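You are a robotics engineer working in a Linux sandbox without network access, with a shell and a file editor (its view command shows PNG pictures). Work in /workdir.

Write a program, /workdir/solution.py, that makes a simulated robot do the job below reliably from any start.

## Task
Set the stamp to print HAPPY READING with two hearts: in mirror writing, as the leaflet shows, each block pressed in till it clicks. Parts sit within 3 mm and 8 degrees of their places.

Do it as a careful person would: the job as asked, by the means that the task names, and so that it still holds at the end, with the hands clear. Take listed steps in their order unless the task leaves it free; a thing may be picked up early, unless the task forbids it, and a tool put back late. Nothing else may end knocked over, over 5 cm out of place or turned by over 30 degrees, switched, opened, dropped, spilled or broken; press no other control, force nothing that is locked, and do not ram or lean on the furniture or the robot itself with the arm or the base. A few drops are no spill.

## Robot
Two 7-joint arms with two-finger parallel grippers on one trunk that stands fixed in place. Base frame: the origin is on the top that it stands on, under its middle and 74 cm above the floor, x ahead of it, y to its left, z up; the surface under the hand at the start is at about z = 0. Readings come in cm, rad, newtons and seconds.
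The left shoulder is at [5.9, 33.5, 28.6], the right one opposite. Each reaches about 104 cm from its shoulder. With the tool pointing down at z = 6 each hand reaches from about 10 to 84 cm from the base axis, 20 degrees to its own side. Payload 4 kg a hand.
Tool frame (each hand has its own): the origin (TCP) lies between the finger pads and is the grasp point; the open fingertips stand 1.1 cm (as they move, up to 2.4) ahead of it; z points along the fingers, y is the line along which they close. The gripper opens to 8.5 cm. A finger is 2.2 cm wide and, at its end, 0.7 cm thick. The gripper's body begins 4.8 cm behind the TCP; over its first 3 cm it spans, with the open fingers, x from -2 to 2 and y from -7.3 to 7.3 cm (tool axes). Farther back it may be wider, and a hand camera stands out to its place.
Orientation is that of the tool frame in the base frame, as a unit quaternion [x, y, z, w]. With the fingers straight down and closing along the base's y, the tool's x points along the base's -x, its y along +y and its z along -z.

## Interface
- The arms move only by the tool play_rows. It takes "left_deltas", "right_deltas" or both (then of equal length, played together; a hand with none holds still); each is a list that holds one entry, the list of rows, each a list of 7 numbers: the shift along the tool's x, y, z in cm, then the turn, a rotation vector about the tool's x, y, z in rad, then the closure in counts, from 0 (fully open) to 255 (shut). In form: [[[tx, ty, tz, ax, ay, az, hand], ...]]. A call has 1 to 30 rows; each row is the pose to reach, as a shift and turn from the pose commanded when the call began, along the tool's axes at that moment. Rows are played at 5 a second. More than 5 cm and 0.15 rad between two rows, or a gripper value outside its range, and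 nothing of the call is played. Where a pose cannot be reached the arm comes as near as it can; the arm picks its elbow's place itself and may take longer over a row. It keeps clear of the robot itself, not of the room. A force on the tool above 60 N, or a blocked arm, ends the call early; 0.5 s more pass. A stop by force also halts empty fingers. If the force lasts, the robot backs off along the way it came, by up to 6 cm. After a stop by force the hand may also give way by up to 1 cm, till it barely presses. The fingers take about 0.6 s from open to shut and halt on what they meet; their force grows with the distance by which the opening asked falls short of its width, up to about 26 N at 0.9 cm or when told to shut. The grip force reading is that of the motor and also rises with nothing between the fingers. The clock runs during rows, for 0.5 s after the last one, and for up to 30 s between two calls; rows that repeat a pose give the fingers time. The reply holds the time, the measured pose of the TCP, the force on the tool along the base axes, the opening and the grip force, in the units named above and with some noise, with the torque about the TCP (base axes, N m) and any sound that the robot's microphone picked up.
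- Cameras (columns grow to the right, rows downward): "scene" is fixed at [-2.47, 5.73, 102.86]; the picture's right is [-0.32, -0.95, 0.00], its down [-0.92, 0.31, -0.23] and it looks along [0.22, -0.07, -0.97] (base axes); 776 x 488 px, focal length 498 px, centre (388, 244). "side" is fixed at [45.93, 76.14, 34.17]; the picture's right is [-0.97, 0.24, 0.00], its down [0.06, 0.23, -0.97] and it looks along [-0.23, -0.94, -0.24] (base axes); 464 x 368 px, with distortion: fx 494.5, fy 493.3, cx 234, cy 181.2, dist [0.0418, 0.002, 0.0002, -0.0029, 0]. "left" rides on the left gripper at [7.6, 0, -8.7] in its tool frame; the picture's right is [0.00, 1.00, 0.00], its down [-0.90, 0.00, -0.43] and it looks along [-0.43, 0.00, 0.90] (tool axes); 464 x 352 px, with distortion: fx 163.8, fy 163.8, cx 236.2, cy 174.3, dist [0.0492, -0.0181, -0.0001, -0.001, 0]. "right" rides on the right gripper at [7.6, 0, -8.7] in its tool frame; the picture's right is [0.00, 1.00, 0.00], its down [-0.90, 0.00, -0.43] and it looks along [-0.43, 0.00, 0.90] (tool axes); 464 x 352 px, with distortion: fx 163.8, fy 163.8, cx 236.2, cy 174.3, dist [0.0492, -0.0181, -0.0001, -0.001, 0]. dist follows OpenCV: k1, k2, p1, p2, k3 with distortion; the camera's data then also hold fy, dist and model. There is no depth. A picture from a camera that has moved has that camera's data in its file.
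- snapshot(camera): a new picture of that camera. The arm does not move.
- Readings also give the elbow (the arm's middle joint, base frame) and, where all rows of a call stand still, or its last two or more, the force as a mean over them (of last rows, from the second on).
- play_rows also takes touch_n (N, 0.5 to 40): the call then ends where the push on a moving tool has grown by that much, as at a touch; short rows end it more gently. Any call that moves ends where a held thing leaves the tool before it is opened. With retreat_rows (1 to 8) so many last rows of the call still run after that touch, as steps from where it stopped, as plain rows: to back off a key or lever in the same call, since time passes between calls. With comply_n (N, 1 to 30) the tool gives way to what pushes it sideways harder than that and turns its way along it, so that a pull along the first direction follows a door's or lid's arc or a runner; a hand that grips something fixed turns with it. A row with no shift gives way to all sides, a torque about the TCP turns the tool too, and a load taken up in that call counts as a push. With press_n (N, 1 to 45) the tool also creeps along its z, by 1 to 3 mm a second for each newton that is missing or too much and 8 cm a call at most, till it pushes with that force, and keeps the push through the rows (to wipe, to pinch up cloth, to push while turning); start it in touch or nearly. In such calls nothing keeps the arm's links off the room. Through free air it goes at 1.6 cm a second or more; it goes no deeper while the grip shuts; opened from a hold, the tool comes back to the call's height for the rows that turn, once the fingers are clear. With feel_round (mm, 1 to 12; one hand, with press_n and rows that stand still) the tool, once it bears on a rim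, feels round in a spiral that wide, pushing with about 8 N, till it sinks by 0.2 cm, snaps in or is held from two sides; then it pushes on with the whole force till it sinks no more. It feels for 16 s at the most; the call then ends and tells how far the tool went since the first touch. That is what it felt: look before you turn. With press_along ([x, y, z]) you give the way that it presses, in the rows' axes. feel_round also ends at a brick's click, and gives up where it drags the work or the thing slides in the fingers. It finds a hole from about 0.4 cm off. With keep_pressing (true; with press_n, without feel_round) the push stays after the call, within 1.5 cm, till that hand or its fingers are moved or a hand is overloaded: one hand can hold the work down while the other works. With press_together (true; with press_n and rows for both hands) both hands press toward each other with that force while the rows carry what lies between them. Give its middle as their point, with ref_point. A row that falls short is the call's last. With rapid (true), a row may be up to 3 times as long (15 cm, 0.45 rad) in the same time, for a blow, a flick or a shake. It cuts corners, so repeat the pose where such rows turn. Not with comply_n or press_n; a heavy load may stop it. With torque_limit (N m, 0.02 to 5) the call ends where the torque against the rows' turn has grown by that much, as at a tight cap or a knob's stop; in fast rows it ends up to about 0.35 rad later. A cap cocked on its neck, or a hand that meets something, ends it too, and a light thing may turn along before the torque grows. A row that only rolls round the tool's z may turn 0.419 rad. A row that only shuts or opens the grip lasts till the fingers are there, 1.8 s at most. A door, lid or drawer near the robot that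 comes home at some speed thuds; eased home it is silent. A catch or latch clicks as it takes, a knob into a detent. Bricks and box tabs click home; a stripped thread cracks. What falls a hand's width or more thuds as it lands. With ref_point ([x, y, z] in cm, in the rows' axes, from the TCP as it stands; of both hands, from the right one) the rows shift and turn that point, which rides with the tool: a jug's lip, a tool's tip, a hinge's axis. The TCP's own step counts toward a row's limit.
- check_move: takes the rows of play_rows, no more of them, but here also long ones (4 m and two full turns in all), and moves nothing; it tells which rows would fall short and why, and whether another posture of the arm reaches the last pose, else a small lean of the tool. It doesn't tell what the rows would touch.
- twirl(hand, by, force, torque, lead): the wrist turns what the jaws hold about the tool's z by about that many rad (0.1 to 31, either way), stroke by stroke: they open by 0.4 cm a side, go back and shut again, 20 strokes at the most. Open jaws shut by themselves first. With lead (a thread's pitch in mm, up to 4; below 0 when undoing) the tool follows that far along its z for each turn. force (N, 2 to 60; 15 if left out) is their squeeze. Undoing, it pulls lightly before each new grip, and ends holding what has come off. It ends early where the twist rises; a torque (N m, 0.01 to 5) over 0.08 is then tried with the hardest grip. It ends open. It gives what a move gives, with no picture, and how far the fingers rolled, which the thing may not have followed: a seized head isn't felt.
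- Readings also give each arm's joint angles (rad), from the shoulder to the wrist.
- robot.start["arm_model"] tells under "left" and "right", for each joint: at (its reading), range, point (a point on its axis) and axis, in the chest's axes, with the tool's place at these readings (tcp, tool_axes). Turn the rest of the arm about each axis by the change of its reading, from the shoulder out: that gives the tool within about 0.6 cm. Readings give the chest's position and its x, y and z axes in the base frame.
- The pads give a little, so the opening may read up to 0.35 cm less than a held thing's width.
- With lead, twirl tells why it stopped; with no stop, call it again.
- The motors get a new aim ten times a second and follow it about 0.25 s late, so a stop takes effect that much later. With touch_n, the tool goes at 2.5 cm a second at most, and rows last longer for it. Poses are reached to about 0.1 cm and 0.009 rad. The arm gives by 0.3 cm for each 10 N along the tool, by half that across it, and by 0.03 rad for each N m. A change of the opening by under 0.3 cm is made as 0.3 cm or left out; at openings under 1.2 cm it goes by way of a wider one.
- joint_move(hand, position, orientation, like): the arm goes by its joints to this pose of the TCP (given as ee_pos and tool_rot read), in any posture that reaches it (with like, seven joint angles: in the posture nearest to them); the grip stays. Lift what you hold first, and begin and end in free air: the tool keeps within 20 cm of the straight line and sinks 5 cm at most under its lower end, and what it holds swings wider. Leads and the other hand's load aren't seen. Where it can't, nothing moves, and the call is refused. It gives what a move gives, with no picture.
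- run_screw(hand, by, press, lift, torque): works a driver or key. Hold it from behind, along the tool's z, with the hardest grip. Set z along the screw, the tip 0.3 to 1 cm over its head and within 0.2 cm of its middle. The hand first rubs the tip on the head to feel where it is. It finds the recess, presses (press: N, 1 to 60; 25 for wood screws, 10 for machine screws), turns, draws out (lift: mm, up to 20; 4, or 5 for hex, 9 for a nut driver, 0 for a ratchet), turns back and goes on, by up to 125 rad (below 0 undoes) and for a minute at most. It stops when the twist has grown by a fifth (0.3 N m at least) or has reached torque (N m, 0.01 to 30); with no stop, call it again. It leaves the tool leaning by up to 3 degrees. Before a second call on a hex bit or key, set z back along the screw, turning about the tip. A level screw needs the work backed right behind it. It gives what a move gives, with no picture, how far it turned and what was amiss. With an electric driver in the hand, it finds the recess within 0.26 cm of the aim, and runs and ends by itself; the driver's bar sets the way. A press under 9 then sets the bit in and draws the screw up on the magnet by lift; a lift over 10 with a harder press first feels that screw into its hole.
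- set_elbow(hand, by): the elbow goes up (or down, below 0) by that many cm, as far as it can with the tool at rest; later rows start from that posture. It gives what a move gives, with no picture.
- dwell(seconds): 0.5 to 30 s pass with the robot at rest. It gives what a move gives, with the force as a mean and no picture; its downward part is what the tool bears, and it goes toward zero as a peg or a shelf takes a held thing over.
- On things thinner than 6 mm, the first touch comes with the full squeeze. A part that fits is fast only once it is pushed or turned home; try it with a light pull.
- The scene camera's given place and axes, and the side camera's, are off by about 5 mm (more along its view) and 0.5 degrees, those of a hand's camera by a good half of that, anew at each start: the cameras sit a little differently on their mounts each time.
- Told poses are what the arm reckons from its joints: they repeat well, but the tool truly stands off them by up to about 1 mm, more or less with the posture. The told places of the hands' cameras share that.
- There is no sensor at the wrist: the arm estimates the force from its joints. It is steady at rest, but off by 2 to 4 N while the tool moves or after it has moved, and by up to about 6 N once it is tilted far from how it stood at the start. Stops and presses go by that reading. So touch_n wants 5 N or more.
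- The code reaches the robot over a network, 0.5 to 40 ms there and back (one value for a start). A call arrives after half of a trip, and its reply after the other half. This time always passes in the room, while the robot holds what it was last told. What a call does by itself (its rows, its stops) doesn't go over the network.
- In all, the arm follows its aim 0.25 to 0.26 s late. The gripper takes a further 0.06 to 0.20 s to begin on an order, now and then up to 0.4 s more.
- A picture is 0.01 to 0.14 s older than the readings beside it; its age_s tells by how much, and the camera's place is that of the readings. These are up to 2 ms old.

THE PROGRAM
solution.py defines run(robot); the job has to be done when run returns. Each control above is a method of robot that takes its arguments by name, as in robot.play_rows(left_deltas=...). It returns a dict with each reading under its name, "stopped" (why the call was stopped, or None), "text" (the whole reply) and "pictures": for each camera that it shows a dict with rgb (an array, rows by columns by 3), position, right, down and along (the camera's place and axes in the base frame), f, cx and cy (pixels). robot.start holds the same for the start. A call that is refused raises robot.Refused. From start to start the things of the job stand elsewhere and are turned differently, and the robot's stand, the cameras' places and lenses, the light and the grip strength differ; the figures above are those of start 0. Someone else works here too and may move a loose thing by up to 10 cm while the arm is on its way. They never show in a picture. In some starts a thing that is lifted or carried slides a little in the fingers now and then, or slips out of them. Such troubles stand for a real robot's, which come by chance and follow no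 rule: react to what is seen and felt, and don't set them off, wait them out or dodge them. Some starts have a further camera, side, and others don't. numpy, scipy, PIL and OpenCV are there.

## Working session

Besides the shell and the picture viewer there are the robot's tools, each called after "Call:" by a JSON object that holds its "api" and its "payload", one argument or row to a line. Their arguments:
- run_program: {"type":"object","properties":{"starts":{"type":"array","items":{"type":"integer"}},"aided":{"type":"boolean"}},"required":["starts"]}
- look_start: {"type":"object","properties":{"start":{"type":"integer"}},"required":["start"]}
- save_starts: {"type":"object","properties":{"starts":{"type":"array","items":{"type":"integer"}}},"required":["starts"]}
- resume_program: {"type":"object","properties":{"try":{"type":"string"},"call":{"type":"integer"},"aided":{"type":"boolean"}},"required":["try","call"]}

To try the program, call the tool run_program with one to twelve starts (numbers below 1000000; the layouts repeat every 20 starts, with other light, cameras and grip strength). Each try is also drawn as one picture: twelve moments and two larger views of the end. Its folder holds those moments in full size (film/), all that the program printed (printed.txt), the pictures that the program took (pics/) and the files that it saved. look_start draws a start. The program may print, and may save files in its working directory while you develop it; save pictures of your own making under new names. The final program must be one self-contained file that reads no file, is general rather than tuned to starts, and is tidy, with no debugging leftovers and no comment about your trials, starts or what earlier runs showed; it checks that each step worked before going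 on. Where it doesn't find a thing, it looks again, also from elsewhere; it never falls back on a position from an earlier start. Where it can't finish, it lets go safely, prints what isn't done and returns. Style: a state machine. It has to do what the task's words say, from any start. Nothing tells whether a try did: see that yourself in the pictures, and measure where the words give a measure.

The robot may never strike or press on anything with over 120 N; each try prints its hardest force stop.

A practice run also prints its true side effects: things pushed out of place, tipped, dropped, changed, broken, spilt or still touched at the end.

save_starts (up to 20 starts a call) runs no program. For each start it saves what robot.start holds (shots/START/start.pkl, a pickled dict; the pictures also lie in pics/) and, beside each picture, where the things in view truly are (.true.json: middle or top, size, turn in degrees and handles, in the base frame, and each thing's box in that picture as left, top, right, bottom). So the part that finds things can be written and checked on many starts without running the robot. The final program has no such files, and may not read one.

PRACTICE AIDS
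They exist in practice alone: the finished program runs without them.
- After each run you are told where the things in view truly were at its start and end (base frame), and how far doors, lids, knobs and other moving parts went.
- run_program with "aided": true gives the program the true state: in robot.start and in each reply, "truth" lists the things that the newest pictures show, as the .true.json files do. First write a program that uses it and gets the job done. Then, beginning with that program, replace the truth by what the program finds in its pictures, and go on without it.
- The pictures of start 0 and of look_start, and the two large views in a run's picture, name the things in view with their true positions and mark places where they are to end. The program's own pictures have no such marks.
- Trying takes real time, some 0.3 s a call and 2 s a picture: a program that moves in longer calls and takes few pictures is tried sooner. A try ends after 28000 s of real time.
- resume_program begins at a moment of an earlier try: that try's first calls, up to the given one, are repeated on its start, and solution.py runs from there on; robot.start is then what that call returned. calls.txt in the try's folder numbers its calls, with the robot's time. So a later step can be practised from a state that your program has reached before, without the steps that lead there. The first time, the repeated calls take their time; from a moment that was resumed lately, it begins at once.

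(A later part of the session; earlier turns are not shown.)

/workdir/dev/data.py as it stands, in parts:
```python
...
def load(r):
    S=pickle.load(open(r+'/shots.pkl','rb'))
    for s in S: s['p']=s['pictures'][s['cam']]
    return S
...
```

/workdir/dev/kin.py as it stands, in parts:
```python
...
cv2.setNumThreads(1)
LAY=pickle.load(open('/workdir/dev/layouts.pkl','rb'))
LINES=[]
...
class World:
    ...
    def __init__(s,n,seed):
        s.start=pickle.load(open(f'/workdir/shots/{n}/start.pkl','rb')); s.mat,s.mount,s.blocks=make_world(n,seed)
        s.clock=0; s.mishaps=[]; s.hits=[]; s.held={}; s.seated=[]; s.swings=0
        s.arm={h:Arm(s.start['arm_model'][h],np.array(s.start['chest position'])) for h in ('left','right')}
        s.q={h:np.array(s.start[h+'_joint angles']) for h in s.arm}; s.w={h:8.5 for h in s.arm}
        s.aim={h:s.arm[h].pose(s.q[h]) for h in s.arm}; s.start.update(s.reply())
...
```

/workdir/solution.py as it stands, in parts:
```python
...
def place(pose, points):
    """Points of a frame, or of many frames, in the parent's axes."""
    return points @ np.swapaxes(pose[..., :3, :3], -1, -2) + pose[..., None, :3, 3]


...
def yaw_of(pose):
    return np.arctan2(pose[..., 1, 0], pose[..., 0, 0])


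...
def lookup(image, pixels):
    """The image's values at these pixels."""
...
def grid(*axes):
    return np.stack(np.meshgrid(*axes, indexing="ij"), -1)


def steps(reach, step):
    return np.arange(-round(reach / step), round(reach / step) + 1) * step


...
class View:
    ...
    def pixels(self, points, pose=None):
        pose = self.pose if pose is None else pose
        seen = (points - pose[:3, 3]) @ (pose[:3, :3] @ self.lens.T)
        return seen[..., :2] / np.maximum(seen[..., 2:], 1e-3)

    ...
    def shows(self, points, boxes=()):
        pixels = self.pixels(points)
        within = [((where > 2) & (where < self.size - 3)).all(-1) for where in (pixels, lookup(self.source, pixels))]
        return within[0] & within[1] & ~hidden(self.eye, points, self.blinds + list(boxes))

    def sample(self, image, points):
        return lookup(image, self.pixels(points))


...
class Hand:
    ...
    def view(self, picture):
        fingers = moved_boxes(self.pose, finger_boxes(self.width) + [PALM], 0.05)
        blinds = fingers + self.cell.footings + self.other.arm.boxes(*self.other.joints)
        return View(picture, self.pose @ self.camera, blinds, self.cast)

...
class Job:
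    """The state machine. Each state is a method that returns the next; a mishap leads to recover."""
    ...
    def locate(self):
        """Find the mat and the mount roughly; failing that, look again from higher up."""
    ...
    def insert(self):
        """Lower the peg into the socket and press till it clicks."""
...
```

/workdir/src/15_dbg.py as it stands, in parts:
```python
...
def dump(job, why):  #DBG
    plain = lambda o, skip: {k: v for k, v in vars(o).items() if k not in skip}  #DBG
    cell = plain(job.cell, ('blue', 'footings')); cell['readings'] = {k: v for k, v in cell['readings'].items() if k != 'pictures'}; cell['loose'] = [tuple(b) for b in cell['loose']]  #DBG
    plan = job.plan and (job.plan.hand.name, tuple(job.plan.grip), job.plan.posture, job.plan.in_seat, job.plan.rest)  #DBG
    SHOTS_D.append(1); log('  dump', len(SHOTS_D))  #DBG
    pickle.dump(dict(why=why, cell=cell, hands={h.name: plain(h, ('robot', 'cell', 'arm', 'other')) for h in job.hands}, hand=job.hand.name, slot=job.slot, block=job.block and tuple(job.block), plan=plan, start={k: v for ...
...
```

Call:
{"api": "run_program", "payload": {
  "starts": [53,54,55,56,57,58,59]
}}

```text
start 53: the program ran to its end; ended at 738 s after 505 calls; force stops 0; side effects: none; picture: runs/025_start53/film.png
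truly, at the start (base frame, cm): stamp mount middle [24.5, -10.5, 2.1], turned -90.0 degrees; stamp block middle [35.3, -30.0, 2.1], turned 112.0 degrees; stamp block middle [38.5, -17.1, 2.1], turned 136.0 degrees; stamp block middle [8.4, -14.7, 1.3], turned -170.0 degrees; stamp block middle [34.2, 11.3, 2.1], turned -146.0 degrees; stamp block middle [16.6, -39.8, 2.1], turned -26.0 degrees; stamp block middle [38.2, -9.9, 2.1], turned 76.0 degrees; stamp block middle [13.3, -17.3, 2.1], turned 148.0 degrees; stamp block middle [14.0, 21.5, 2.1], turned 99.0 degrees; stamp block middle [-0.1, -26.6, 1.3], turned 94.0 degrees; stamp block middle [7.9, 7.5, 1.3], turned 163.0 degrees; stamp block middle [37.5, -5.8, 2.1], turned -16.0 degrees; stamp block middle [25.6, -25.4, 2.1], turned -113.0 degrees; stamp block middle [14.9, -9.2, 2.1], turned -6.0 degrees; stamp block middle [2.3, -11.9, 1.3], turned 132.0 degrees; greeting stamp leaflet middle [56.9, -17.7, 13.3], turned -90.0 degrees
truly, at the end (base frame, cm): stamp mount middle [24.6, -10.8, 2.1], turned -90.0 degrees; stamp block middle [27.1, -4.1, 3.9], turned -91.0 degrees; stamp block middle [27.1, -15.3, 3.9], turned 90.0 degrees; stamp block middle [27.1, -13.1, 3.9], turned -90.0 degrees; stamp block middle [27.1, -10.8, 3.9], turned -90.0 degrees; stamp block middle [27.1, -8.6, 3.9], turned -90.0 degrees; stamp block middle [27.1, -6.3, 3.9], turned -90.0 degrees; stamp block middle [27.1, -17.6, 3.9], turned -90.0 degrees; stamp block middle [22.1, -17.6, 3.9], turned -90.0 degrees; stamp block middle [22.1, -15.3, 3.9], turned -91.0 degrees; stamp block middle [22.1, -13.1, 3.9], turned -90.0 degrees; stamp block middle [22.1, -10.8, 3.9], turned -90.0 degrees; stamp block middle [22.1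, -8.6, 3.9], turned -91.0 degrees; stamp block middle [22.1, -6.3, 3.9], turned 89.0 degrees; stamp block middle [22.1, -4.1, 3.9], turned -91.0 degrees
align: the block has slid in the fingers
approach: the left hand did not arrive: it fell short
approach: the left hand did not arrive: it fell short
carry: the left hand did not arrive: stopped in row 10 (left hand): the held thing left the tool; the commanded pose is now the measured one
align: the block has slid in the fingers
The stamp is set.

start 54: the program ran to its end; ended at 632 s after 475 calls; force stops 0; side effects: none; picture: runs/025_start54/film.png
truly, at the start (base frame, cm): stamp mount middle [36.4, -11.8, 2.1], turned 1.0 degrees; stamp block middle [44.3, -21.1, 2.1], turned 65.0 degrees; stamp block middle [33.8, -27.7, 2.1], turned 17.0 degrees; stamp block middle [17.9, 19.0, 2.1], turned 38.0 degrees; stamp block middle [31.4, 13.5, 2.1], turned -77.0 degrees; stamp block middle [19.2, -15.8, 2.1], turned -151.0 degrees; stamp block middle [35.0, 1.5, 2.1], turned -132.0 degrees; stamp block middle [12.8, 29.0, 1.3], turned 20.0 degrees; stamp block middle [23.8, -5.0, 2.1], turned -148.0 degrees; stamp block middle [14.0, -2.3, 1.3], turned -122.0 degrees; stamp block middle [23.5, 29.2, 2.1], turned 72.0 degrees; stamp block middle [41.8, -1.8, 2.1], turned -164.0 degrees; stamp block middle [40.2, 8.8, 2.1], turned 166.0 degrees; stamp block middle [16.3, -8.2, 1.3], turned 166.0 degrees; stamp block middle [23.9, -38.4, 2.1], turned 150.0 degrees; greeting stamp leaflet middle [62.7, -10.8, 13.3], turned -89.0 degrees
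truly, at the end (base frame, cm): stamp mount middle [36.4, -12.0, 2.1], turned 1.0 degrees; stamp block middle [29.7, -14.6, 3.9], turned -179.0 degrees; stamp block middle [31.9, -14.5, 3.9], turned -179.0 degrees; stamp block middle [34.2, -14.5, 3.9], turned -179.0 degrees; stamp block middle [38.7, -14.4, 3.9], turned -180.0 degrees; stamp block middle [36.4, -14.5, 3.9], turned -179.0 degrees; stamp block middle [40.9, -14.4, 3.9], turned -179.0 degrees; stamp block middle [43.2, -14.4, 3.9], turned -179.0 degrees; stamp block middle [29.6, -9.6, 3.9], turned -179.0 degrees; stamp block middle [31.9, -9.5, 3.9], turned -179.0 degrees; stamp block middle [34.1, -9.5, 3.9], turned -179.0 degrees; stamp block middle [36.4, -9.5, 3.9], turned -179.0 degrees; stamp block middle [38.6, -9.4, 3.9], turned -179.0 degrees; stamp block middle [40.9, -9.4, 3.9], turned -179.0 degrees; stamp block middle [43.1, -9.4, 3.9], turned -179.0 degrees; colour wheel leaflet middle [63.4, -42.0, 101.3], turned -90.0 degrees
approach: the block does not lie as it did
The stamp is set.

start 55: the program ran to its end; ended at 539 s after 405 calls; force stops 0; side effects: none; picture: runs/025_start55/film.png
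truly, at the start (base frame, cm): stamp mount middle [28.1, -0.5, 2.1], turned -113.0 degrees; stamp block middle [40.0, -1.6, 2.1], turned 60.0 degrees; stamp block middle [27.3, -17.9, 2.1], turned -147.0 degrees; stamp block middle [21.8, 28.3, 2.1], turned 76.0 degrees; stamp block middle [36.3, 20.2, 2.1], turned -68.0 degrees; stamp block middle [26.9, -34.3, 2.1], turned -77.0 degrees; stamp block middle [41.7, 12.1, 2.1], turned 5.0 degrees; stamp block middle [18.8, 13.7, 2.1], turned 41.0 degrees; stamp block middle [16.3, 8.6, 1.3], turned -163.0 degrees; stamp block middle [11.2, -12.8, 1.3], turned -179.0 degrees; stamp block middle [14.2, 1.5, 1.3], turned -156.0 degrees; stamp block middle [37.3, 12.5, 2.1], turned -172.0 degrees; stamp block middle [39.2, -12.6, 2.1], turned -159.0 degrees; stamp block middle [16.7, -28.2, 1.3], turned -5.0 degrees; stamp block middle [18.5, -34.3, 2.1], turned 119.0 degrees; project board middle [34.0, -0.5, 0.4], turned -90.0 degrees
truly, at the end (base frame, cm): stamp mount middle [27.9, -0.3, 2.1], turned -114.0 degrees; stamp block middle [27.5, -7.5, 3.9], turned -114.0 degrees; stamp block middle [28.4, -5.5, 3.9], turned -114.0 degrees; stamp block middle [24.7, -1.4, 3.9], turned -114.0 degrees; stamp block middle [30.2, -1.4, 3.9], turned -114.0 degrees; stamp block middle [31.1, 0.7, 3.9], turned -114.0 degrees; stamp block middle [32.0, 2.8, 3.9], turned -114.0 degrees; stamp block middle [32.9, 4.8, 3.9], turned -114.0 degrees; stamp block middle [22.9, -5.5, 3.9], turned -114.0 degrees; stamp block middle [23.8, -3.5, 3.9], turned -114.0 degrees; stamp block middle [29.3, -3.4, 3.9], turned -114.0 degrees; stamp block middle [25.6, 0.7, 3.9], turned -114.0 degrees; stamp block middle [26.5, 2.7, 3.9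], turned -114.0 degrees; stamp block middle [27.4, 4.8, 3.9], turned 66.0 degrees; stamp block middle [28.3, 6.8, 3.9], turned -114.0 degrees; colour wheel leaflet middle [63.4, -37.0, 101.3], turned -90.0 degrees
The stamp is set.

start 56: the program ran to its end; ended at 607 s after 457 calls; force stops 0; side effects: none; picture: runs/025_start56/film.png
truly, at the start (base frame, cm): stamp mount middle [24.5, -5.5, 2.1], turned -90.0 degrees; stamp block middle [37.4, -25.9, 2.1], turned -119.0 degrees; stamp block middle [28.4, -24.2, 2.1], turned -35.0 degrees; stamp block middle [11.5, 8.1, 1.3], turned 111.0 degrees; stamp block middle [37.5, -6.7, 2.1], turned 53.0 degrees; stamp block middle [14.1, -14.4, 2.1], turned -104.0 degrees; stamp block middle [29.7, 13.8, 2.1], turned 146.0 degrees; stamp block middle [11.0, -1.2, 1.3], turned -173.0 degrees; stamp block middle [14.9, 23.9, 2.1], turned -97.0 degrees; stamp block middle [21.6, -21.6, 2.1], turned -69.0 degrees; stamp block middle [20.7, 25.5, 2.1], turned -47.0 degrees; stamp block middle [34.7, 15.5, 2.1], turned 101.0 degrees; stamp block middle [37.8, -14.2, 2.1], turned -29.0 degrees; stamp block middle [18.4, -39.0, 2.1], turned -124.0 degrees; stamp block middle [4.3, -12.1, 1.3], turned -117.0 degrees; greeting stamp leaflet middle [57.3, -9.1, 13.3], turned -90.0 degrees
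truly, at the end (base frame, cm): stamp mount middle [24.6, -5.5, 2.1], turned -90.0 degrees; stamp block middle [27.1, 1.2, 3.9], turned -90.0 degrees; stamp block middle [27.1, -10.0, 3.9], turned -90.0 degrees; stamp block middle [27.1, -7.8, 3.9], turned -90.0 degrees; stamp block middle [27.1, -5.5, 3.9], turned -90.0 degrees; stamp block middle [27.1, -3.3, 3.9], turned -90.0 degrees; stamp block middle [27.1, -1.0, 3.9], turned -90.0 degrees; stamp block middle [27.1, -12.3, 3.9], turned -90.0 degrees; stamp block middle [22.1, -12.3, 3.9], turned -90.0 degrees; stamp block middle [22.1, -10.0, 3.9], turned -90.0 degrees; stamp block middle [22.1, -7.8, 3.9], turned -90.0 degrees; stamp block middle [22.1, -5.5, 3.9], turned -91.0 degrees; stamp block middle [22.1, -3.3, 3.9], turned 90.0 degrees; stamp block middle [22.1, -1.0, 3.9], turned -90.0 degrees; stamp block middle [22.1, 1.2, 3.9], turned -90.0 degrees
align: the block has slid in the fingers
The stamp is set.

start 57: the program ran to its end; ended at 586 s after 425 calls; force stops 0; side effects: none; picture: runs/025_start57/film.png
truly, at the start (base frame, cm): stamp mount middle [38.2, -16.4, 2.1], turned -89.0 degrees; stamp block middle [29.2, -13.7, 2.1], turned 47.0 degrees; stamp block middle [30.1, -5.2, 2.1], turned 14.0 degrees; stamp block middle [26.5, 24.8, 2.1], turned -126.0 degrees; stamp block middle [38.9, 13.9, 2.1], turned 131.0 degrees; stamp block middle [3.5, -24.1, 1.3], turned 137.0 degrees; stamp block middle [27.5, 5.8, 2.1], turned 92.0 degrees; stamp block middle [25.0, -0.8, 2.1], turned 133.0 degrees; stamp block middle [15.4, 23.6, 1.3], turned -9.0 degrees; stamp block middle [19.6, -17.6, 2.1], turned 76.0 degrees; stamp block middle [12.6, 10.1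, 1.3], turned -136.0 degrees; stamp block middle [43.2, -4.3, 2.1], turned 169.0 degrees; stamp block middle [37.8, -0.4, 2.1], turned 119.0 degrees; stamp block middle [22.7, -36.9, 2.1], turned 13.0 degrees; stamp block middle [16.7, -6.5, 1.3], turned 2.0 degrees; greeting stamp leaflet middle [61.6, -6.9, 13.3], turned -91.0 degrees
truly, at the end (base frame, cm): stamp mount middle [38.2, -16.5, 2.1], turned -88.0 degrees; stamp block middle [40.9, -23.2, 3.9], turned -89.0 degrees; stamp block middle [40.8, -20.9, 3.9], turned -89.0 degrees; stamp block middle [35.8, -18.8, 3.9], turned -89.0 degrees; stamp block middle [40.7, -16.4, 3.9], turned -89.0 degrees; stamp block middle [40.7, -14.2, 3.9], turned -89.0 degrees; stamp block middle [40.6, -11.9, 3.9], turned -89.0 degrees; stamp block middle [40.5, -9.7, 3.9], turned -89.0 degrees; stamp block middle [35.9, -23.3, 3.9], turned -89.0 degrees; stamp block middle [35.8, -21.1, 3.9], turned -89.0 degrees; stamp block middle [40.8, -18.7, 3.9], turned -89.0 degrees; stamp block middle [35.7, -16.6, 3.9], turned -89.0 degrees; stamp block middle [35.7, -14.3, 3.9], turned 91.0 degrees; stamp block middle [35.6, -12.1, 3.9], turned 91.0 degrees; stamp block middle [35.5, -9.8, 3.9], turned -88.0 degrees; colour wheel leaflet middle [63.4, -42.0, 101.3], turned -90.0 degrees
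align: the block has slid in the fingers
align: the block has slid in the fingers
The stamp is set.

start 58: the program ran to its end; ended at 662 s after 468 calls; force stops 0; side effects: none; picture: runs/025_start58/film.png
truly, at the start (base frame, cm): stamp mount middle [31.7, -18.0, 2.1], turned -88.0 degrees; stamp block middle [23.1, -16.6, 2.1], turned 20.0 degrees; stamp block middle [38.3, -34.4, 2.1], turned 160.0 degrees; stamp block middle [12.8, -16.4, 2.1], turned 57.0 degrees; stamp block middle [35.6, 6.0, 2.1], turned -29.0 degrees; stamp block middle [15.3, -31.4, 2.1], turned 0.0 degrees; stamp block middle [27.3, -1.4, 2.1], turned 33.0 degrees; stamp block middle [8.6, 8.9, 1.3], turned -167.0 degrees; stamp block middle [6.9, -5.9, 1.3], turned -114.0 degrees; stamp block middle [7.8, -19.8, 1.3], turned 8.0 degrees; stamp block middle [14.5, -9.3, 2.1], turned 151.0 degrees; stamp block middle [33.9, -35.0, 2.1], turned -46.0 degrees; stamp block middle [22.1, -31.2, 2.1], turned 67.0 degrees; stamp block middle [1.8, -14.0, 1.3], turned 35.0 degrees; stamp block middle [17.8, -25.8, 2.1], turned 10.0 degrees; greeting stamp leaflet middle [56.9, -15.8, 13.3], turned -88.0 degrees
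truly, at the end (base frame, cm): stamp mount middle [31.8, -18.1, 2.1], turned -88.0 degrees; stamp block middle [34.6, -24.8, 3.9], turned -88.0 degrees; stamp block middle [34.5, -22.6, 3.9], turned 92.0 degrees; stamp block middle [34.4, -20.3, 3.9], turned -88.0 degrees; stamp block middle [34.2, -15.8, 3.9], turned -88.0 degrees; stamp block middle [34.3, -18.1, 3.9], turned -88.0 degrees; stamp block middle [34.2, -13.6, 3.9], turned -88.0 degrees; stamp block middle [34.1, -11.3, 3.9], turned -88.0 degrees; stamp block middle [29.6, -25.0, 3.9], turned -88.0 degrees; stamp block middle [29.5, -22.7, 3.9], turned -88.0 degrees; stamp block middle [29.4, -20.5, 3.9], turned -89.0 degrees; stamp block middle [29.3, -18.2, 3.9], turned -88.0 degrees; stamp block middle [29.3, -16.0, 3.9], turned 92.0 degrees; stamp block middle [29.2, -13.7, 3.9], turned 92.0 degrees; stamp block middle [29.1, -11.5, 3.9], turned -89.0 degrees; colour wheel leaflet middle [58.4, -52.0, 101.3], turned -90.0 degrees
align: the block has slid in the fingers
align: the block has slid in the fingers
The stamp is set.

start 59: the program ran to its end; ended at 767 s after 539 calls; force stops 0; side effects: none; picture: runs/025_start59/film.png
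truly, at the start (base frame, cm): stamp mount middle [29.5, 4.5, 2.1], turned -90.0 degrees; stamp block middle [39.1, 5.9, 2.1], turned 108.0 degrees; stamp block middle [31.4, -17.4, 2.1], turned 16.0 degrees; stamp block middle [14.7, 22.8, 1.1], turned -145.0 degrees; stamp block middle [37.7, 11.1, 2.1], turned -140.0 degrees; stamp block middle [17.9, -19.0, 2.1], turned -109.0 degrees; stamp block middle [31.7, 26.2, 2.1], turned -5.0 degrees; stamp block middle [13.9, 6.4, 1.3], turned -161.0 degrees; stamp block middle [1.5, 21.2, 1.3], turned 37.0 degrees; stamp block middle [18.8, -11.8, 2.1], turned -57.0 degrees; stamp block middle [15.7, 12.9, 1.1], turned -180.0 degrees; stamp block middle [41.5, 25.1, 2.1], turned -25.0 degrees; stamp block middle [41.7, -13.2, 2.1], turned 28.0 degrees; stamp block middle [26.3, -20.9, 2.1], turned -79.0 degrees; stamp block middle [21.3, 2.7, 2.1], turned -156.0 degrees; greeting stamp leaflet middle [61.6, 9.1, 13.3], turned -89.0 degrees
truly, at the end (base frame, cm): stamp mount middle [29.6, 4.5, 2.1], turned -90.0 degrees; stamp block middle [32.1, -2.3, 3.9], turned -90.0 degrees; stamp block middle [32.1, 0.0, 3.9], turned 90.0 degrees; stamp block middle [32.1, 2.2, 3.9], turned -90.0 degrees; stamp block middle [32.1, 4.5, 3.9], turned -90.0 degrees; stamp block middle [32.1, 6.7, 3.9], turned -89.0 degrees; stamp block middle [32.1, 9.0, 3.9], turned -90.0 degrees; stamp block middle [32.1, 11.2, 3.9], turned -90.0 degrees; stamp block middle [27.1, -2.3, 3.9], turned -90.0 degrees; stamp block middle [27.1, 0.0, 3.9], turned -90.0 degrees; stamp block middle [27.1, 2.2, 3.9], turned -90.0 degrees; stamp block middle [27.1, 4.5, 3.9], turned -90.0 degrees; stamp block middle [27.1, 6.7, 3.9], turned 90.0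 degrees; stamp block middle [27.1, 9.0, 3.9], turned -90.0 degrees; stamp block middle [27.1, 11.2, 3.9], turned -90.0 degrees
approach: the block does not lie as it did
grasp: the fingers did not close on the block
approach: the block does not lie as it did
approach: the block does not lie as it did
carry: the right hand has no free way
inspect: a block is not where it was seen
align: the block has slid in the fingers
The stamp is set.
```

```bash
cd /workdir && cat > dev/res_025.txt <<'E'
53: 24.6 -10.8 -90; 27.1 -4.1 3.9 -91; 27.1 -15.3 3.9 90; 27.1 -13.1 3.9 -90; 27.1 -10.8 3.9 -90; 27.1 -8.6 3.9 -90; 27.1 -6.3 3.9 -90; 27.1 -17.6 3.9 -90; 22.1 -17.6 3.9 -90; 22.1 -15.3 3.9 -91; 22.1 -13.1 3.9 -90; 22.1 -10.8 3.9 -90; 22.1 -8.6 3.9 -91; 22.1 -6.3 3.9 89; 22.1 -4.1 3.9 -91
54: 36.4 -12.0 1; 29.7 -14.6 3.9 -179; 31.9 -14.5 3.9 -179; 34.2 -14.5 3.9 -179; 38.7 -14.4 3.9 -180; 36.4 -14.5 3.9 -179; 40.9 -14.4 3.9 -179; 43.2 -14.4 3.9 -179; 29.6 -9.6 3.9 -179; 31.9 -9.5 3.9 -179; 34.1 -9.5 3.9 -179; 36.4 -9.5 3.9 -179; 38.6 -9.4 3.9 -179; 40.9 -9.4 3.9 -179; 43.1 -9.4 3.9 -179
55: 27.9 -0.3 -114; 27.5 -7.5 3.9 -114; 28.4 -5.5 3.9 -114; 24.7 -1.4 3.9 -114; 30.2 -1.4 3.9 -114; 31.1 0.7 3.9 -114; 32.0 2.8 3.9 -114; 32.9 4.8 3.9 -114; 22.9 -5.5 3.9 -114; 23.8 -3.5 3.9 -114; 29.3 -3.4 3.9 -114; 25.6 0.7 3.9 -114; 26.5 2.7 3.9 -114; 27.4 4.8 3.9 66; 28.3 6.8 3.9 -114
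56: 24.6 -5.5 -90; 27.1 1.2 3.9 -90; 27.1 -10.0 3.9 -90; 27.1 -7.8 3.9 -90; 27.1 -5.5 3.9 -90; 27.1 -3.3 3.9 -90; 27.1 -1.0 3.9 -90; 27.1 -12.3 3.9 -90; 22.1 -12.3 3.9 -90; 22.1 -10.0 3.9 -90; 22.1 -7.8 3.9 -90; 22.1 -5.5 3.9 -91; 22.1 -3.3 3.9 90; 22.1 -1.0 3.9 -90; 22.1 1.2 3.9 -90
57: 38.2 -16.5 -88; 40.9 -23.2 3.9 -89; 40.8 -20.9 3.9 -89; 35.8 -18.8 3.9 -89; 40.7 -16.4 3.9 -89; 40.7 -14.2 3.9 -89; 40.6 -11.9 3.9 -89; 40.5 -9.7 3.9 -89; 35.9 -23.3 3.9 -89; 35.8 -21.1 3.9 -89; 40.8 -18.7 3.9 -89; 35.7 -16.6 3.9 -89; 35.7 -14.3 3.9 91; 35.6 -12.1 3.9 91; 35.5 -9.8 3.9 -88
58: 31.8 -18.1 -88; 34.6 -24.8 3.9 -88; 34.5 -22.6 3.9 92; 34.4 -20.3 3.9 -88; 34.2 -15.8 3.9 -88; 34.3 -18.1 3.9 -88; 34.2 -13.6 3.9 -88; 34.1 -11.3 3.9 -88; 29.6 -25.0 3.9 -88; 29.5 -22.7 3.9 -88; 29.4 -20.5 3.9 -89; 29.3 -18.2 3.9 -88; 29.3 -16.0 3.9 92; 29.2 -13.7 3.9 92; 29.1 -11.5 3.9 -89
59: 29.6 4.5 -90; 32.1 -2.3 3.9 -90; 32.1 0.0 3.9 90; 32.1 2.2 3.9 -90; 32.1 4.5 3.9 -90; 32.1 6.7 3.9 -89; 32.1 9.0 3.9 -90; 32.1 11.2 3.9 -90; 27.1 -2.3 3.9 -90; 27.1 0.0 3.9 -90; 27.1 2.2 3.9 -90; 27.1 4.5 3.9 -90; 27.1 6.7 3.9 90; 27.1 9.0 3.9 -90; 27.1 11.2 3.9 -90
E
python3 dev/check.py < dev/res_025.txt; cat runs/02[345]_start*/printed.txt | sed 's/row [0-9]* //; s/left\b hand/X hand/g; s/right hand/X hand/g' | sort | uniq -c | sort -rn; for k in "slid in" "left the tool" "fell short"; do echo "$k:" $(grep -l "$k" runs/02[345]_start*/printed.txt | sed 's/.*start//; s/\/.*//'); done
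python3 - <<'E'
import cv2,glob,numpy as np
ims=[]
for d in sorted(glob.glob('/workdir/runs/02[345]_start*'),key=lambda d:int(d.split('start')[1])):
    p=[x for x in sorted(glob.glob(d+'/pics/*.png')) if 'left' in x or 'right' in x][-1]
    im=cv2.imread(p)[:280,22:442].copy(); cv2.putText(im,d.split('start')[1],(5,25),0,0.8,(0,255,255),2); ims.append(im)
cv2.imwrite('/workdir/dev/a.png',np.vstack([np.hstack(ims[k:k+4]) for k in range(0,20,4)]))
E
```

```text
53 OK  *HAPPY*READING flip 0 worst 0.5 mm, 1 deg z 3.9 3.9
54 OK  *HAPPY*READING flip 180 worst 0.9 mm, 1 deg z 3.9 3.9
55 OK  *HAPPY*READING flip 0 worst 1.1 mm, 0 deg z 3.9 3.9
56 OK  *HAPPY*READING flip 0 worst 0.5 mm, 1 deg z 3.9 3.9
57 OK  *HAPPY*READING flip 0 worst 0.9 mm, 1 deg z 3.9 3.9
58 OK  *HAPPY*READING flip 0 worst 1.0 mm, 1 deg z 3.9 3.9
59 OK  *HAPPY*READING flip 0 worst 0.5 mm, 1 deg z 3.9 3.9
     20 The stamp is set.
     14 approach: the block does not lie as it did
     14 align: the block has slid in the fingers
      5 approach: the X hand did not arrive: it fell short
      4 inspect: a block is not where it was seen
      2 grasp: the fingers did not close on the block
      2 carry: the X hand did not arrive: stopped in (X hand): the held thing left the tool; the commanded pose is now the measured one
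      1 search: no hand can look there
      1 put_down: the X hand did not arrive: stopped in (X hand): the held thing left the tool; the commanded pose is now the measured one
      1 carry: the X hand has no free way
slid in: 45 46 48 50 53 56 57 58 59
left the tool: 43 45 53
fell short: 51 53
```

View /workdir/dev/a.png

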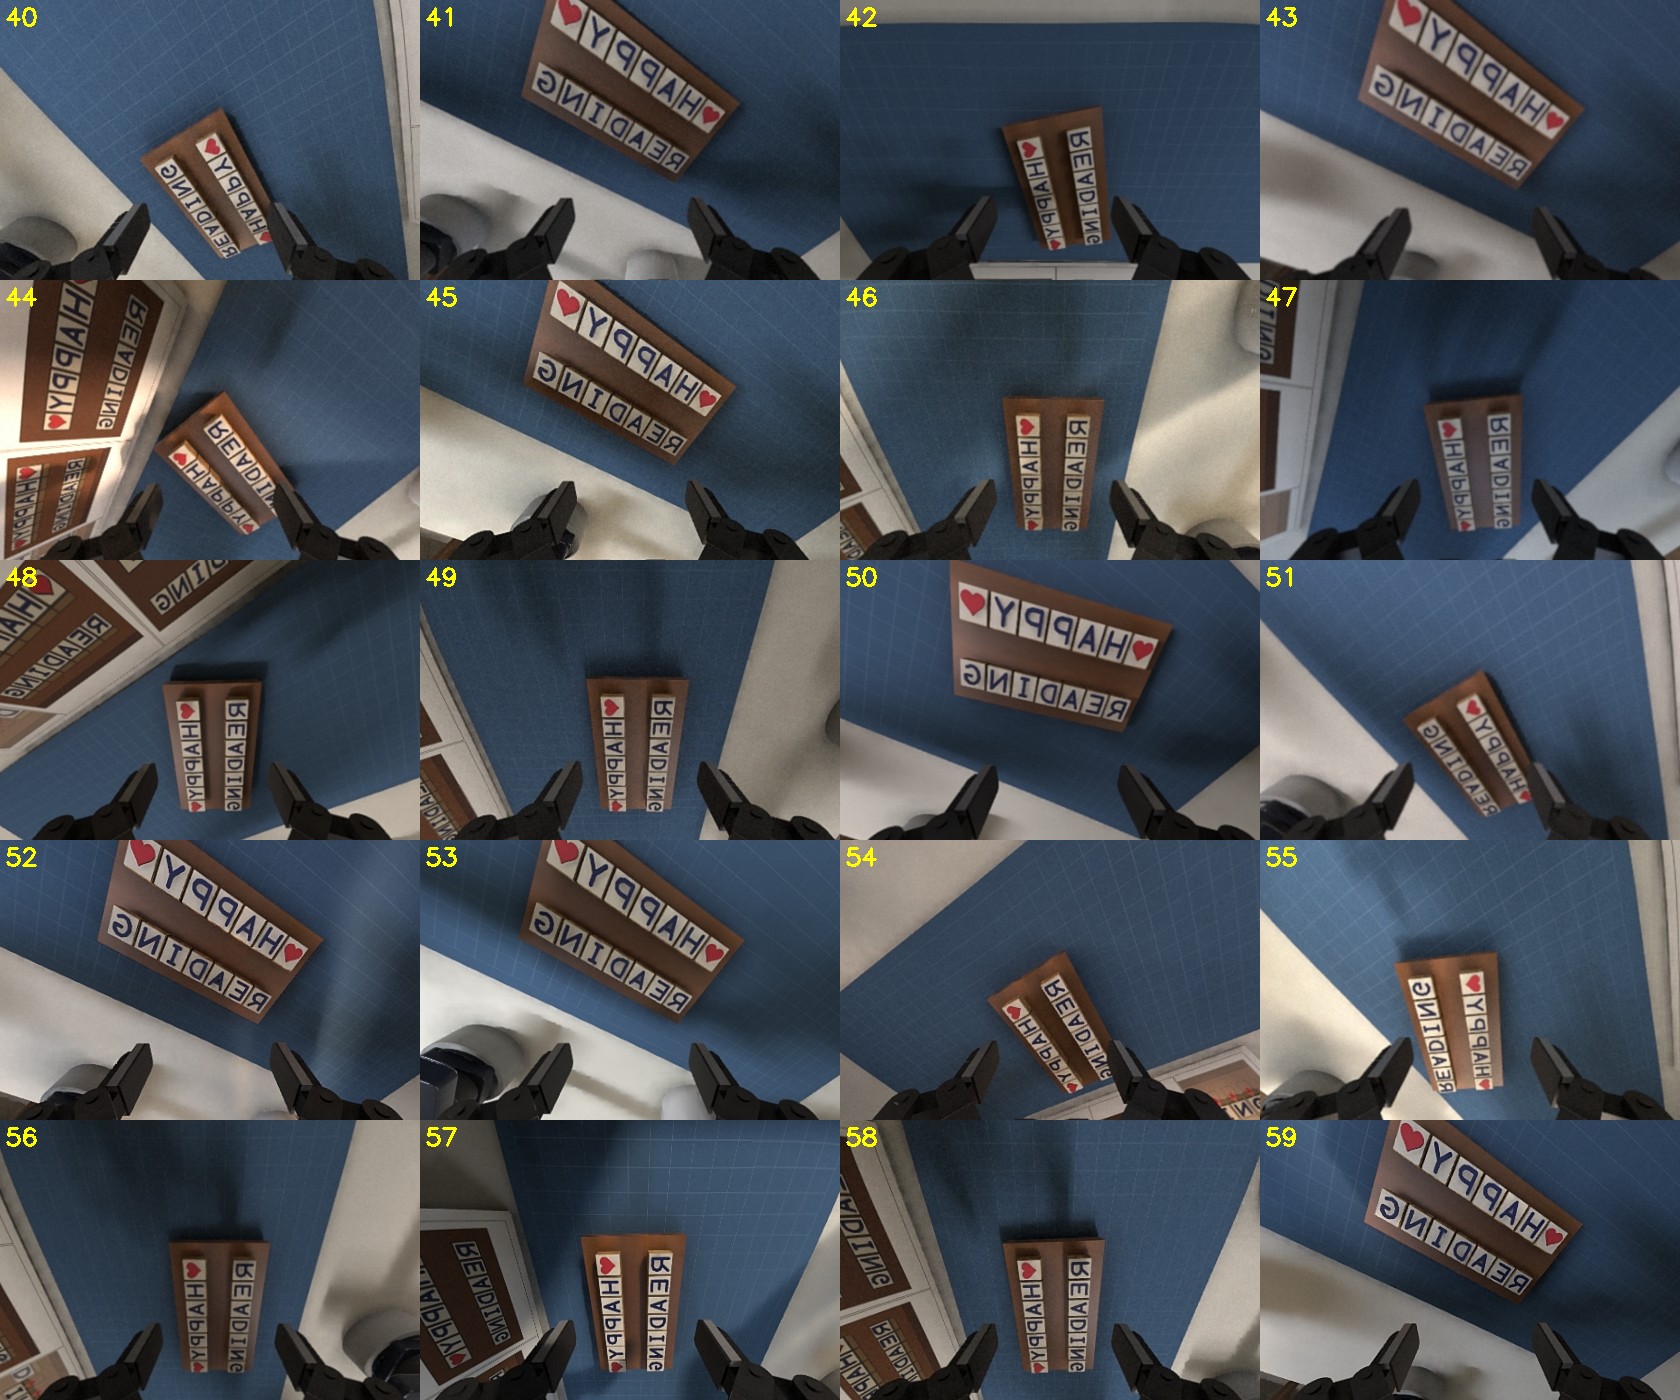

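Call:
{"api": "save_starts", "payload": {
  "starts": [100,101,102,103,104,105,106,107,108,109,110,111,112,113,114,115,116,117,118,119]
}}

```text
shots/100: start.pkl, pics/000_scene.true.json, pics/000_right.true.json, pics/000_left.true.json, pics/000_side.true.json
shots/101: start.pkl, pics/000_scene.true.json, pics/000_right.true.json, pics/000_left.true.json, pics/000_side.true.json
shots/102: start.pkl, pics/000_scene.true.json, pics/000_right.true.json, pics/000_left.true.json, pics/000_side.true.json
shots/103: start.pkl, pics/000_scene.true.json, pics/000_right.true.json, pics/000_left.true.json, pics/000_side.true.json
shots/104: start.pkl, pics/000_scene.true.json, pics/000_right.true.json, pics/000_left.true.json, pics/000_side.true.json
shots/105: start.pkl, pics/000_scene.true.json, pics/000_right.true.json, pics/000_left.true.json, pics/000_side.true.json
shots/106: start.pkl, pics/000_scene.true.json, pics/000_right.true.json, pics/000_left.true.json, pics/000_side.true.json
shots/107: start.pkl, pics/000_scene.true.json, pics/000_right.true.json, pics/000_left.true.json, pics/000_side.true.json
shots/108: start.pkl, pics/000_scene.true.json, pics/000_right.true.json, pics/000_left.true.json, pics/000_side.true.json
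shots/109: start.pkl, pics/000_scene.true.json, pics/000_right.true.json, pics/000_left.true.json, pics/000_side.true.json
shots/110: start.pkl, pics/000_scene.true.json, pics/000_right.true.json, pics/000_left.true.json, pics/000_side.true.json
shots/111: start.pkl, pics/000_scene.true.json, pics/000_right.true.json, pics/000_left.true.json, pics/000_side.true.json
shots/112: start.pkl, pics/000_scene.true.json, pics/000_right.true.json, pics/000_left.true.json, pics/000_side.true.json
shots/113: start.pkl, pics/000_scene.true.json, pics/000_right.true.json, pics/000_left.true.json, pics/000_side.true.json
shots/114: start.pkl, pics/000_scene.true.json, pics/000_right.true.json, pics/000_left.true.json, pics/000_side.true.json
shots/115: start.pkl, pics/000_scene.true.json, pics/000_right.true.json, pics/000_left.true.json, pics/000_side.true.json
shots/116: start.pkl, pics/000_scene.true.json, pics/000_right.true.json, pics/000_left.true.json, pics/000_side.true.json
shots/117: start.pkl, pics/000_scene.true.json, pics/000_right.true.json, pics/000_left.true.json, pics/000_side.true.json
shots/118: start.pkl, pics/000_scene.true.json, pics/000_right.true.json, pics/000_left.true.json, pics/000_side.true.json
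shots/119: start.pkl, pics/000_scene.true.json, pics/000_right.true.json, pics/000_left.true.json, pics/000_side.true.json
```

Call:
{"api": "save_starts", "payload": {
  "starts": [120,121,122,123,124,125,126,127,128,129,130,131,132,133,134,135,136,137,138,139]
}}

```text
shots/120: start.pkl, pics/000_scene.true.json, pics/000_right.true.json, pics/000_left.true.json, pics/000_side.true.json
shots/121: start.pkl, pics/000_scene.true.json, pics/000_right.true.json, pics/000_left.true.json, pics/000_side.true.json
shots/122: start.pkl, pics/000_scene.true.json, pics/000_right.true.json, pics/000_left.true.json, pics/000_side.true.json
shots/123: start.pkl, pics/000_scene.true.json, pics/000_right.true.json, pics/000_left.true.json, pics/000_side.true.json
shots/124: start.pkl, pics/000_scene.true.json, pics/000_right.true.json, pics/000_left.true.json, pics/000_side.true.json
shots/125: start.pkl, pics/000_scene.true.json, pics/000_right.true.json, pics/000_left.true.json, pics/000_side.true.json
shots/126: start.pkl, pics/000_scene.true.json, pics/000_right.true.json, pics/000_left.true.json, pics/000_side.true.json
shots/127: start.pkl, pics/000_scene.true.json, pics/000_right.true.json, pics/000_left.true.json, pics/000_side.true.json
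shots/128: start.pkl, pics/000_scene.true.json, pics/000_right.true.json, pics/000_left.true.json, pics/000_side.true.json
shots/129: start.pkl, pics/000_scene.true.json, pics/000_right.true.json, pics/000_left.true.json, pics/000_side.true.json
shots/130: start.pkl, pics/000_scene.true.json, pics/000_right.true.json, pics/000_left.true.json, pics/000_side.true.json
shots/131: start.pkl, pics/000_scene.true.json, pics/000_right.true.json, pics/000_left.true.json, pics/000_side.true.json
shots/132: start.pkl, pics/000_scene.true.json, pics/000_right.true.json, pics/000_left.true.json, pics/000_side.true.json
shots/133: start.pkl, pics/000_scene.true.json, pics/000_right.true.json, pics/000_left.true.json, pics/000_side.true.json
shots/134: start.pkl, pics/000_scene.true.json, pics/000_right.true.json, pics/000_left.true.json, pics/000_side.true.json
shots/135: start.pkl, pics/000_scene.true.json, pics/000_right.true.json, pics/000_left.true.json, pics/000_side.true.json
shots/136: start.pkl, pics/000_scene.true.json, pics/000_right.true.json, pics/000_left.true.json, pics/000_side.true.json
shots/137: start.pkl, pics/000_scene.true.json, pics/000_right.true.json, pics/000_left.true.json, pics/000_side.true.json
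shots/138: start.pkl, pics/000_scene.true.json, pics/000_right.true.json, pics/000_left.true.json, pics/000_side.true.json
shots/139: start.pkl, pics/000_scene.true.json, pics/000_right.true.json, pics/000_left.true.json, pics/000_side.true.json
```

Call:
{"api": "save_starts", "payload": {
  "starts": [140,141,142,143,144,145,146,147,148,149,150,151,152,153,154,155,156,157,158,159]
}}

```text
shots/140: start.pkl, pics/000_scene.true.json, pics/000_right.true.json, pics/000_left.true.json, pics/000_side.true.json
shots/141: start.pkl, pics/000_scene.true.json, pics/000_right.true.json, pics/000_left.true.json, pics/000_side.true.json
shots/142: start.pkl, pics/000_scene.true.json, pics/000_right.true.json, pics/000_left.true.json, pics/000_side.true.json
shots/143: start.pkl, pics/000_scene.true.json, pics/000_right.true.json, pics/000_left.true.json, pics/000_side.true.json
shots/144: start.pkl, pics/000_scene.true.json, pics/000_right.true.json, pics/000_left.true.json, pics/000_side.true.json
shots/145: start.pkl, pics/000_scene.true.json, pics/000_right.true.json, pics/000_left.true.json, pics/000_side.true.json
shots/146: start.pkl, pics/000_scene.true.json, pics/000_right.true.json, pics/000_left.true.json, pics/000_side.true.json
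shots/147: start.pkl, pics/000_scene.true.json, pics/000_right.true.json, pics/000_left.true.json, pics/000_side.true.json
shots/148: start.pkl, pics/000_scene.true.json, pics/000_right.true.json, pics/000_left.true.json, pics/000_side.true.json
shots/149: start.pkl, pics/000_scene.true.json, pics/000_right.true.json, pics/000_left.true.json, pics/000_side.true.json
shots/150: start.pkl, pics/000_scene.true.json, pics/000_right.true.json, pics/000_left.true.json, pics/000_side.true.json
shots/151: start.pkl, pics/000_scene.true.json, pics/000_right.true.json, pics/000_left.true.json, pics/000_side.true.json
shots/152: start.pkl, pics/000_scene.true.json, pics/000_right.true.json, pics/000_left.true.json, pics/000_side.true.json
shots/153: start.pkl, pics/000_scene.true.json, pics/000_right.true.json, pics/000_left.true.json, pics/000_side.true.json
shots/154: start.pkl, pics/000_scene.true.json, pics/000_right.true.json, pics/000_left.true.json, pics/000_side.true.json
shots/155: start.pkl, pics/000_scene.true.json, pics/000_right.true.json, pics/000_left.true.json, pics/000_side.true.json
shots/156: start.pkl, pics/000_scene.true.json, pics/000_right.true.json, pics/000_left.true.json, pics/000_side.true.json
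shots/157: start.pkl, pics/000_scene.true.json, pics/000_right.true.json, pics/000_left.true.json, pics/000_side.true.json
shots/158: start.pkl, pics/000_scene.true.json, pics/000_right.true.json, pics/000_left.true.json, pics/000_side.true.json
shots/159: start.pkl, pics/000_scene.true.json, pics/000_right.true.json, pics/000_left.true.json, pics/000_side.true.json
```

Call:
{"api": "save_starts", "payload": {
  "starts": [160,161,162,163,164,165,166,167,168,169,170,171,172,173,174,175,176,177,178,179]
}}

```text
shots/160: start.pkl, pics/000_scene.true.json, pics/000_right.true.json, pics/000_left.true.json, pics/000_side.true.json
shots/161: start.pkl, pics/000_scene.true.json, pics/000_right.true.json, pics/000_left.true.json, pics/000_side.true.json
shots/162: start.pkl, pics/000_scene.true.json, pics/000_right.true.json, pics/000_left.true.json, pics/000_side.true.json
shots/163: start.pkl, pics/000_scene.true.json, pics/000_right.true.json, pics/000_left.true.json, pics/000_side.true.json
shots/164: start.pkl, pics/000_scene.true.json, pics/000_right.true.json, pics/000_left.true.json, pics/000_side.true.json
shots/165: start.pkl, pics/000_scene.true.json, pics/000_right.true.json, pics/000_left.true.json, pics/000_side.true.json
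shots/166: start.pkl, pics/000_scene.true.json, pics/000_right.true.json, pics/000_left.true.json, pics/000_side.true.json
shots/167: start.pkl, pics/000_scene.true.json, pics/000_right.true.json, pics/000_left.true.json, pics/000_side.true.json
shots/168: start.pkl, pics/000_scene.true.json, pics/000_right.true.json, pics/000_left.true.json, pics/000_side.true.json
shots/169: start.pkl, pics/000_scene.true.json, pics/000_right.true.json, pics/000_left.true.json, pics/000_side.true.json
shots/170: start.pkl, pics/000_scene.true.json, pics/000_right.true.json, pics/000_left.true.json, pics/000_side.true.json
shots/171: start.pkl, pics/000_scene.true.json, pics/000_right.true.json, pics/000_left.true.json, pics/000_side.true.json
shots/172: start.pkl, pics/000_scene.true.json, pics/000_right.true.json, pics/000_left.true.json, pics/000_side.true.json
shots/173: start.pkl, pics/000_scene.true.json, pics/000_right.true.json, pics/000_left.true.json, pics/000_side.true.json
shots/174: start.pkl, pics/000_scene.true.json, pics/000_right.true.json, pics/000_left.true.json, pics/000_side.true.json
shots/175: start.pkl, pics/000_scene.true.json, pics/000_right.true.json, pics/000_left.true.json, pics/000_side.true.json
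shots/176: start.pkl, pics/000_scene.true.json, pics/000_right.true.json, pics/000_left.true.json, pics/000_side.true.json
shots/177: start.pkl, pics/000_scene.true.json, pics/000_right.true.json, pics/000_left.true.json, pics/000_side.true.json
shots/178: start.pkl, pics/000_scene.true.json, pics/000_right.true.json, pics/000_left.true.json, pics/000_side.true.json
shots/179: start.pkl, pics/000_scene.true.json, pics/000_right.true.json, pics/000_left.true.json, pics/000_side.true.json
```

```bash
cd /workdir && md5sum solution.py && cat > dev/t_screen.py <<'E'
import sys,pickle,json,glob,numpy as np,cv2
sys.dont_write_bytecode=True
sys.path.insert(0,'/workdir'); import solution as s
LAY=pickle.load(open('/workdir/dev/layouts.pkl','rb'))
class R:
    class Refused(Exception): pass
    def __init__(r,n): r.start=pickle.load(open(f'/workdir/shots/{n}/start.pkl','rb'))
out={}
for n in eval(sys.argv[1]):
    r=R(n); j=s.Job(r)
    try: nxt=j.locate().__name__
    except Exception as e: nxt='ERR '+repr(e)[:50]
    t=LAY[n%20]['mount']; m=j.cell.mount
    err=np.inf if m is None else np.hypot(*(m[:2,3]-t['centre'][:2])); ye=0 if m is None else (np.degrees(s.yaw_of(m))-t['yaw']+90)%180-90
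    st={}
    for h in j.hands:
        p=r.start['pictures'][h.name]; v=h.view(p)
        pts=s.place(LAY[n%20]['mat'],s.grid(s.steps(36,0.5),s.steps(15,0.5),[0]).reshape(-1,3)); pts=pts[v.shows(pts)]
        g=v.sample(v.green,pts); im=np.float32(p['rgb'][...,1]); hp=im-cv2.medianBlur(im,3)
        noise=np.mean(np.abs(s.lookup(hp,v.pixels(pts))))
        gr=np.hypot(cv2.Sobel(im,-1,1,0),cv2.Sobel(im,-1,0,1)); gb=cv2.GaussianBlur(im,(0,0),2); grb=np.hypot(cv2.Sobel(gb,-1,1,0),cv2.Sobel(gb,-1,0,1))
        st[h.name]=dict(g=np.median(g),range=np.percentile(g,85)/np.percentile(g,15),noise=noise/np.median(g),sharp=np.percentile(gr,99.5)/np.percentile(grb,99.5),cast=h.cast,sat=(p['rgb'].max(-1)>252).mean())
    out[n]=dict(nxt=nxt,err=err,ye=ye,**st)
pickle.dump(out,open(sys.argv[2],'wb'))
E
(timeout 500 python3 dev/t_screen.py "range(100,140)" /tmp/sa.pkl & timeout 500 python3 dev/t_screen.py "range(140,180)" /tmp/sb.pkl; wait); python3 - <<'E'
import pickle,numpy as np
o={**pickle.load(open('/tmp/sa.pkl','rb')),**pickle.load(open('/tmp/sb.pkl','rb'))}
print('not calibrate',[(n,v['nxt']) for n,v in o.items() if v['nxt']!='calibrate'])
def top(name,f,k=5): print(name,[(n,round(float(f(o[n])),3)) for n in sorted(o,key=lambda n:-f(o[n]))[:k]],'median %.3f'%np.median([f(v) for v in o.values()]))
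H=('left','right')
top('err',lambda v:v['err']); top('yaw',lambda v:abs(v['ye']))
top('dark',lambda v:-min(v[h]['g'] for h in H)); top('bright',lambda v:max(v[h]['g'] for h in H)); top('range',lambda v:max(v[h]['range'] for h in H))
top('noise',lambda v:max(v[h]['noise'] for h in H)); top('blur',lambda v:-min(v[h]['sharp'] for h in H)); top('sat',lambda v:max(v[h]['sat'] for h in H))
top('warm',lambda v:max(v[h]['cast'][0]-v[h]['cast'][2] for h in H)); top('cold',lambda v:max(v[h]['cast'][2]-v[h]['cast'][0] for h in H))
E
```

```text
05d347a52c19de0f1b3c83be6dc1fc5c  solution.py
not calibrate []
err [(153, 1.75), (119, 1.677), (116, 1.275), (133, 1.031), (106, 1.02)] median 0.354
yaw [(127, 2.5), (104, 2.0), (115, 2.0), (118, 2.0), (124, 2.0)] median 0.000
dark [(117, -44.444), (101, -45.717), (133, -46.116), (122, -46.39), (121, -48.349)] median -61.209
bright [(119, 101.005), (110, 97.663), (130, 93.981), (132, 89.638), (135, 89.112)] median 68.774
range [(121, 1.898), (170, 1.896), (117, 1.888), (135, 1.86), (112, 1.836)] median 1.448
noise [(117, 0.026), (149, 0.023), (130, 0.022), (175, 0.021), (120, 0.021)] median 0.015
blur [(117, -1.782), (132, -1.829), (138, -1.834), (154, -1.837), (109, -1.84)] median -2.155
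sat [(119, 0.126), (156, 0.102), (147, 0.052), (148, 0.024), (110, 0.022)] median 0.000
warm [(156, 0.227), (140, 0.131), (171, 0.108), (103, 0.107), (122, 0.1)] median 0.000
cold [(175, 0.165), (153, 0.161), (100, 0.154), (167, 0.154), (177, 0.128)] median 0.044
```

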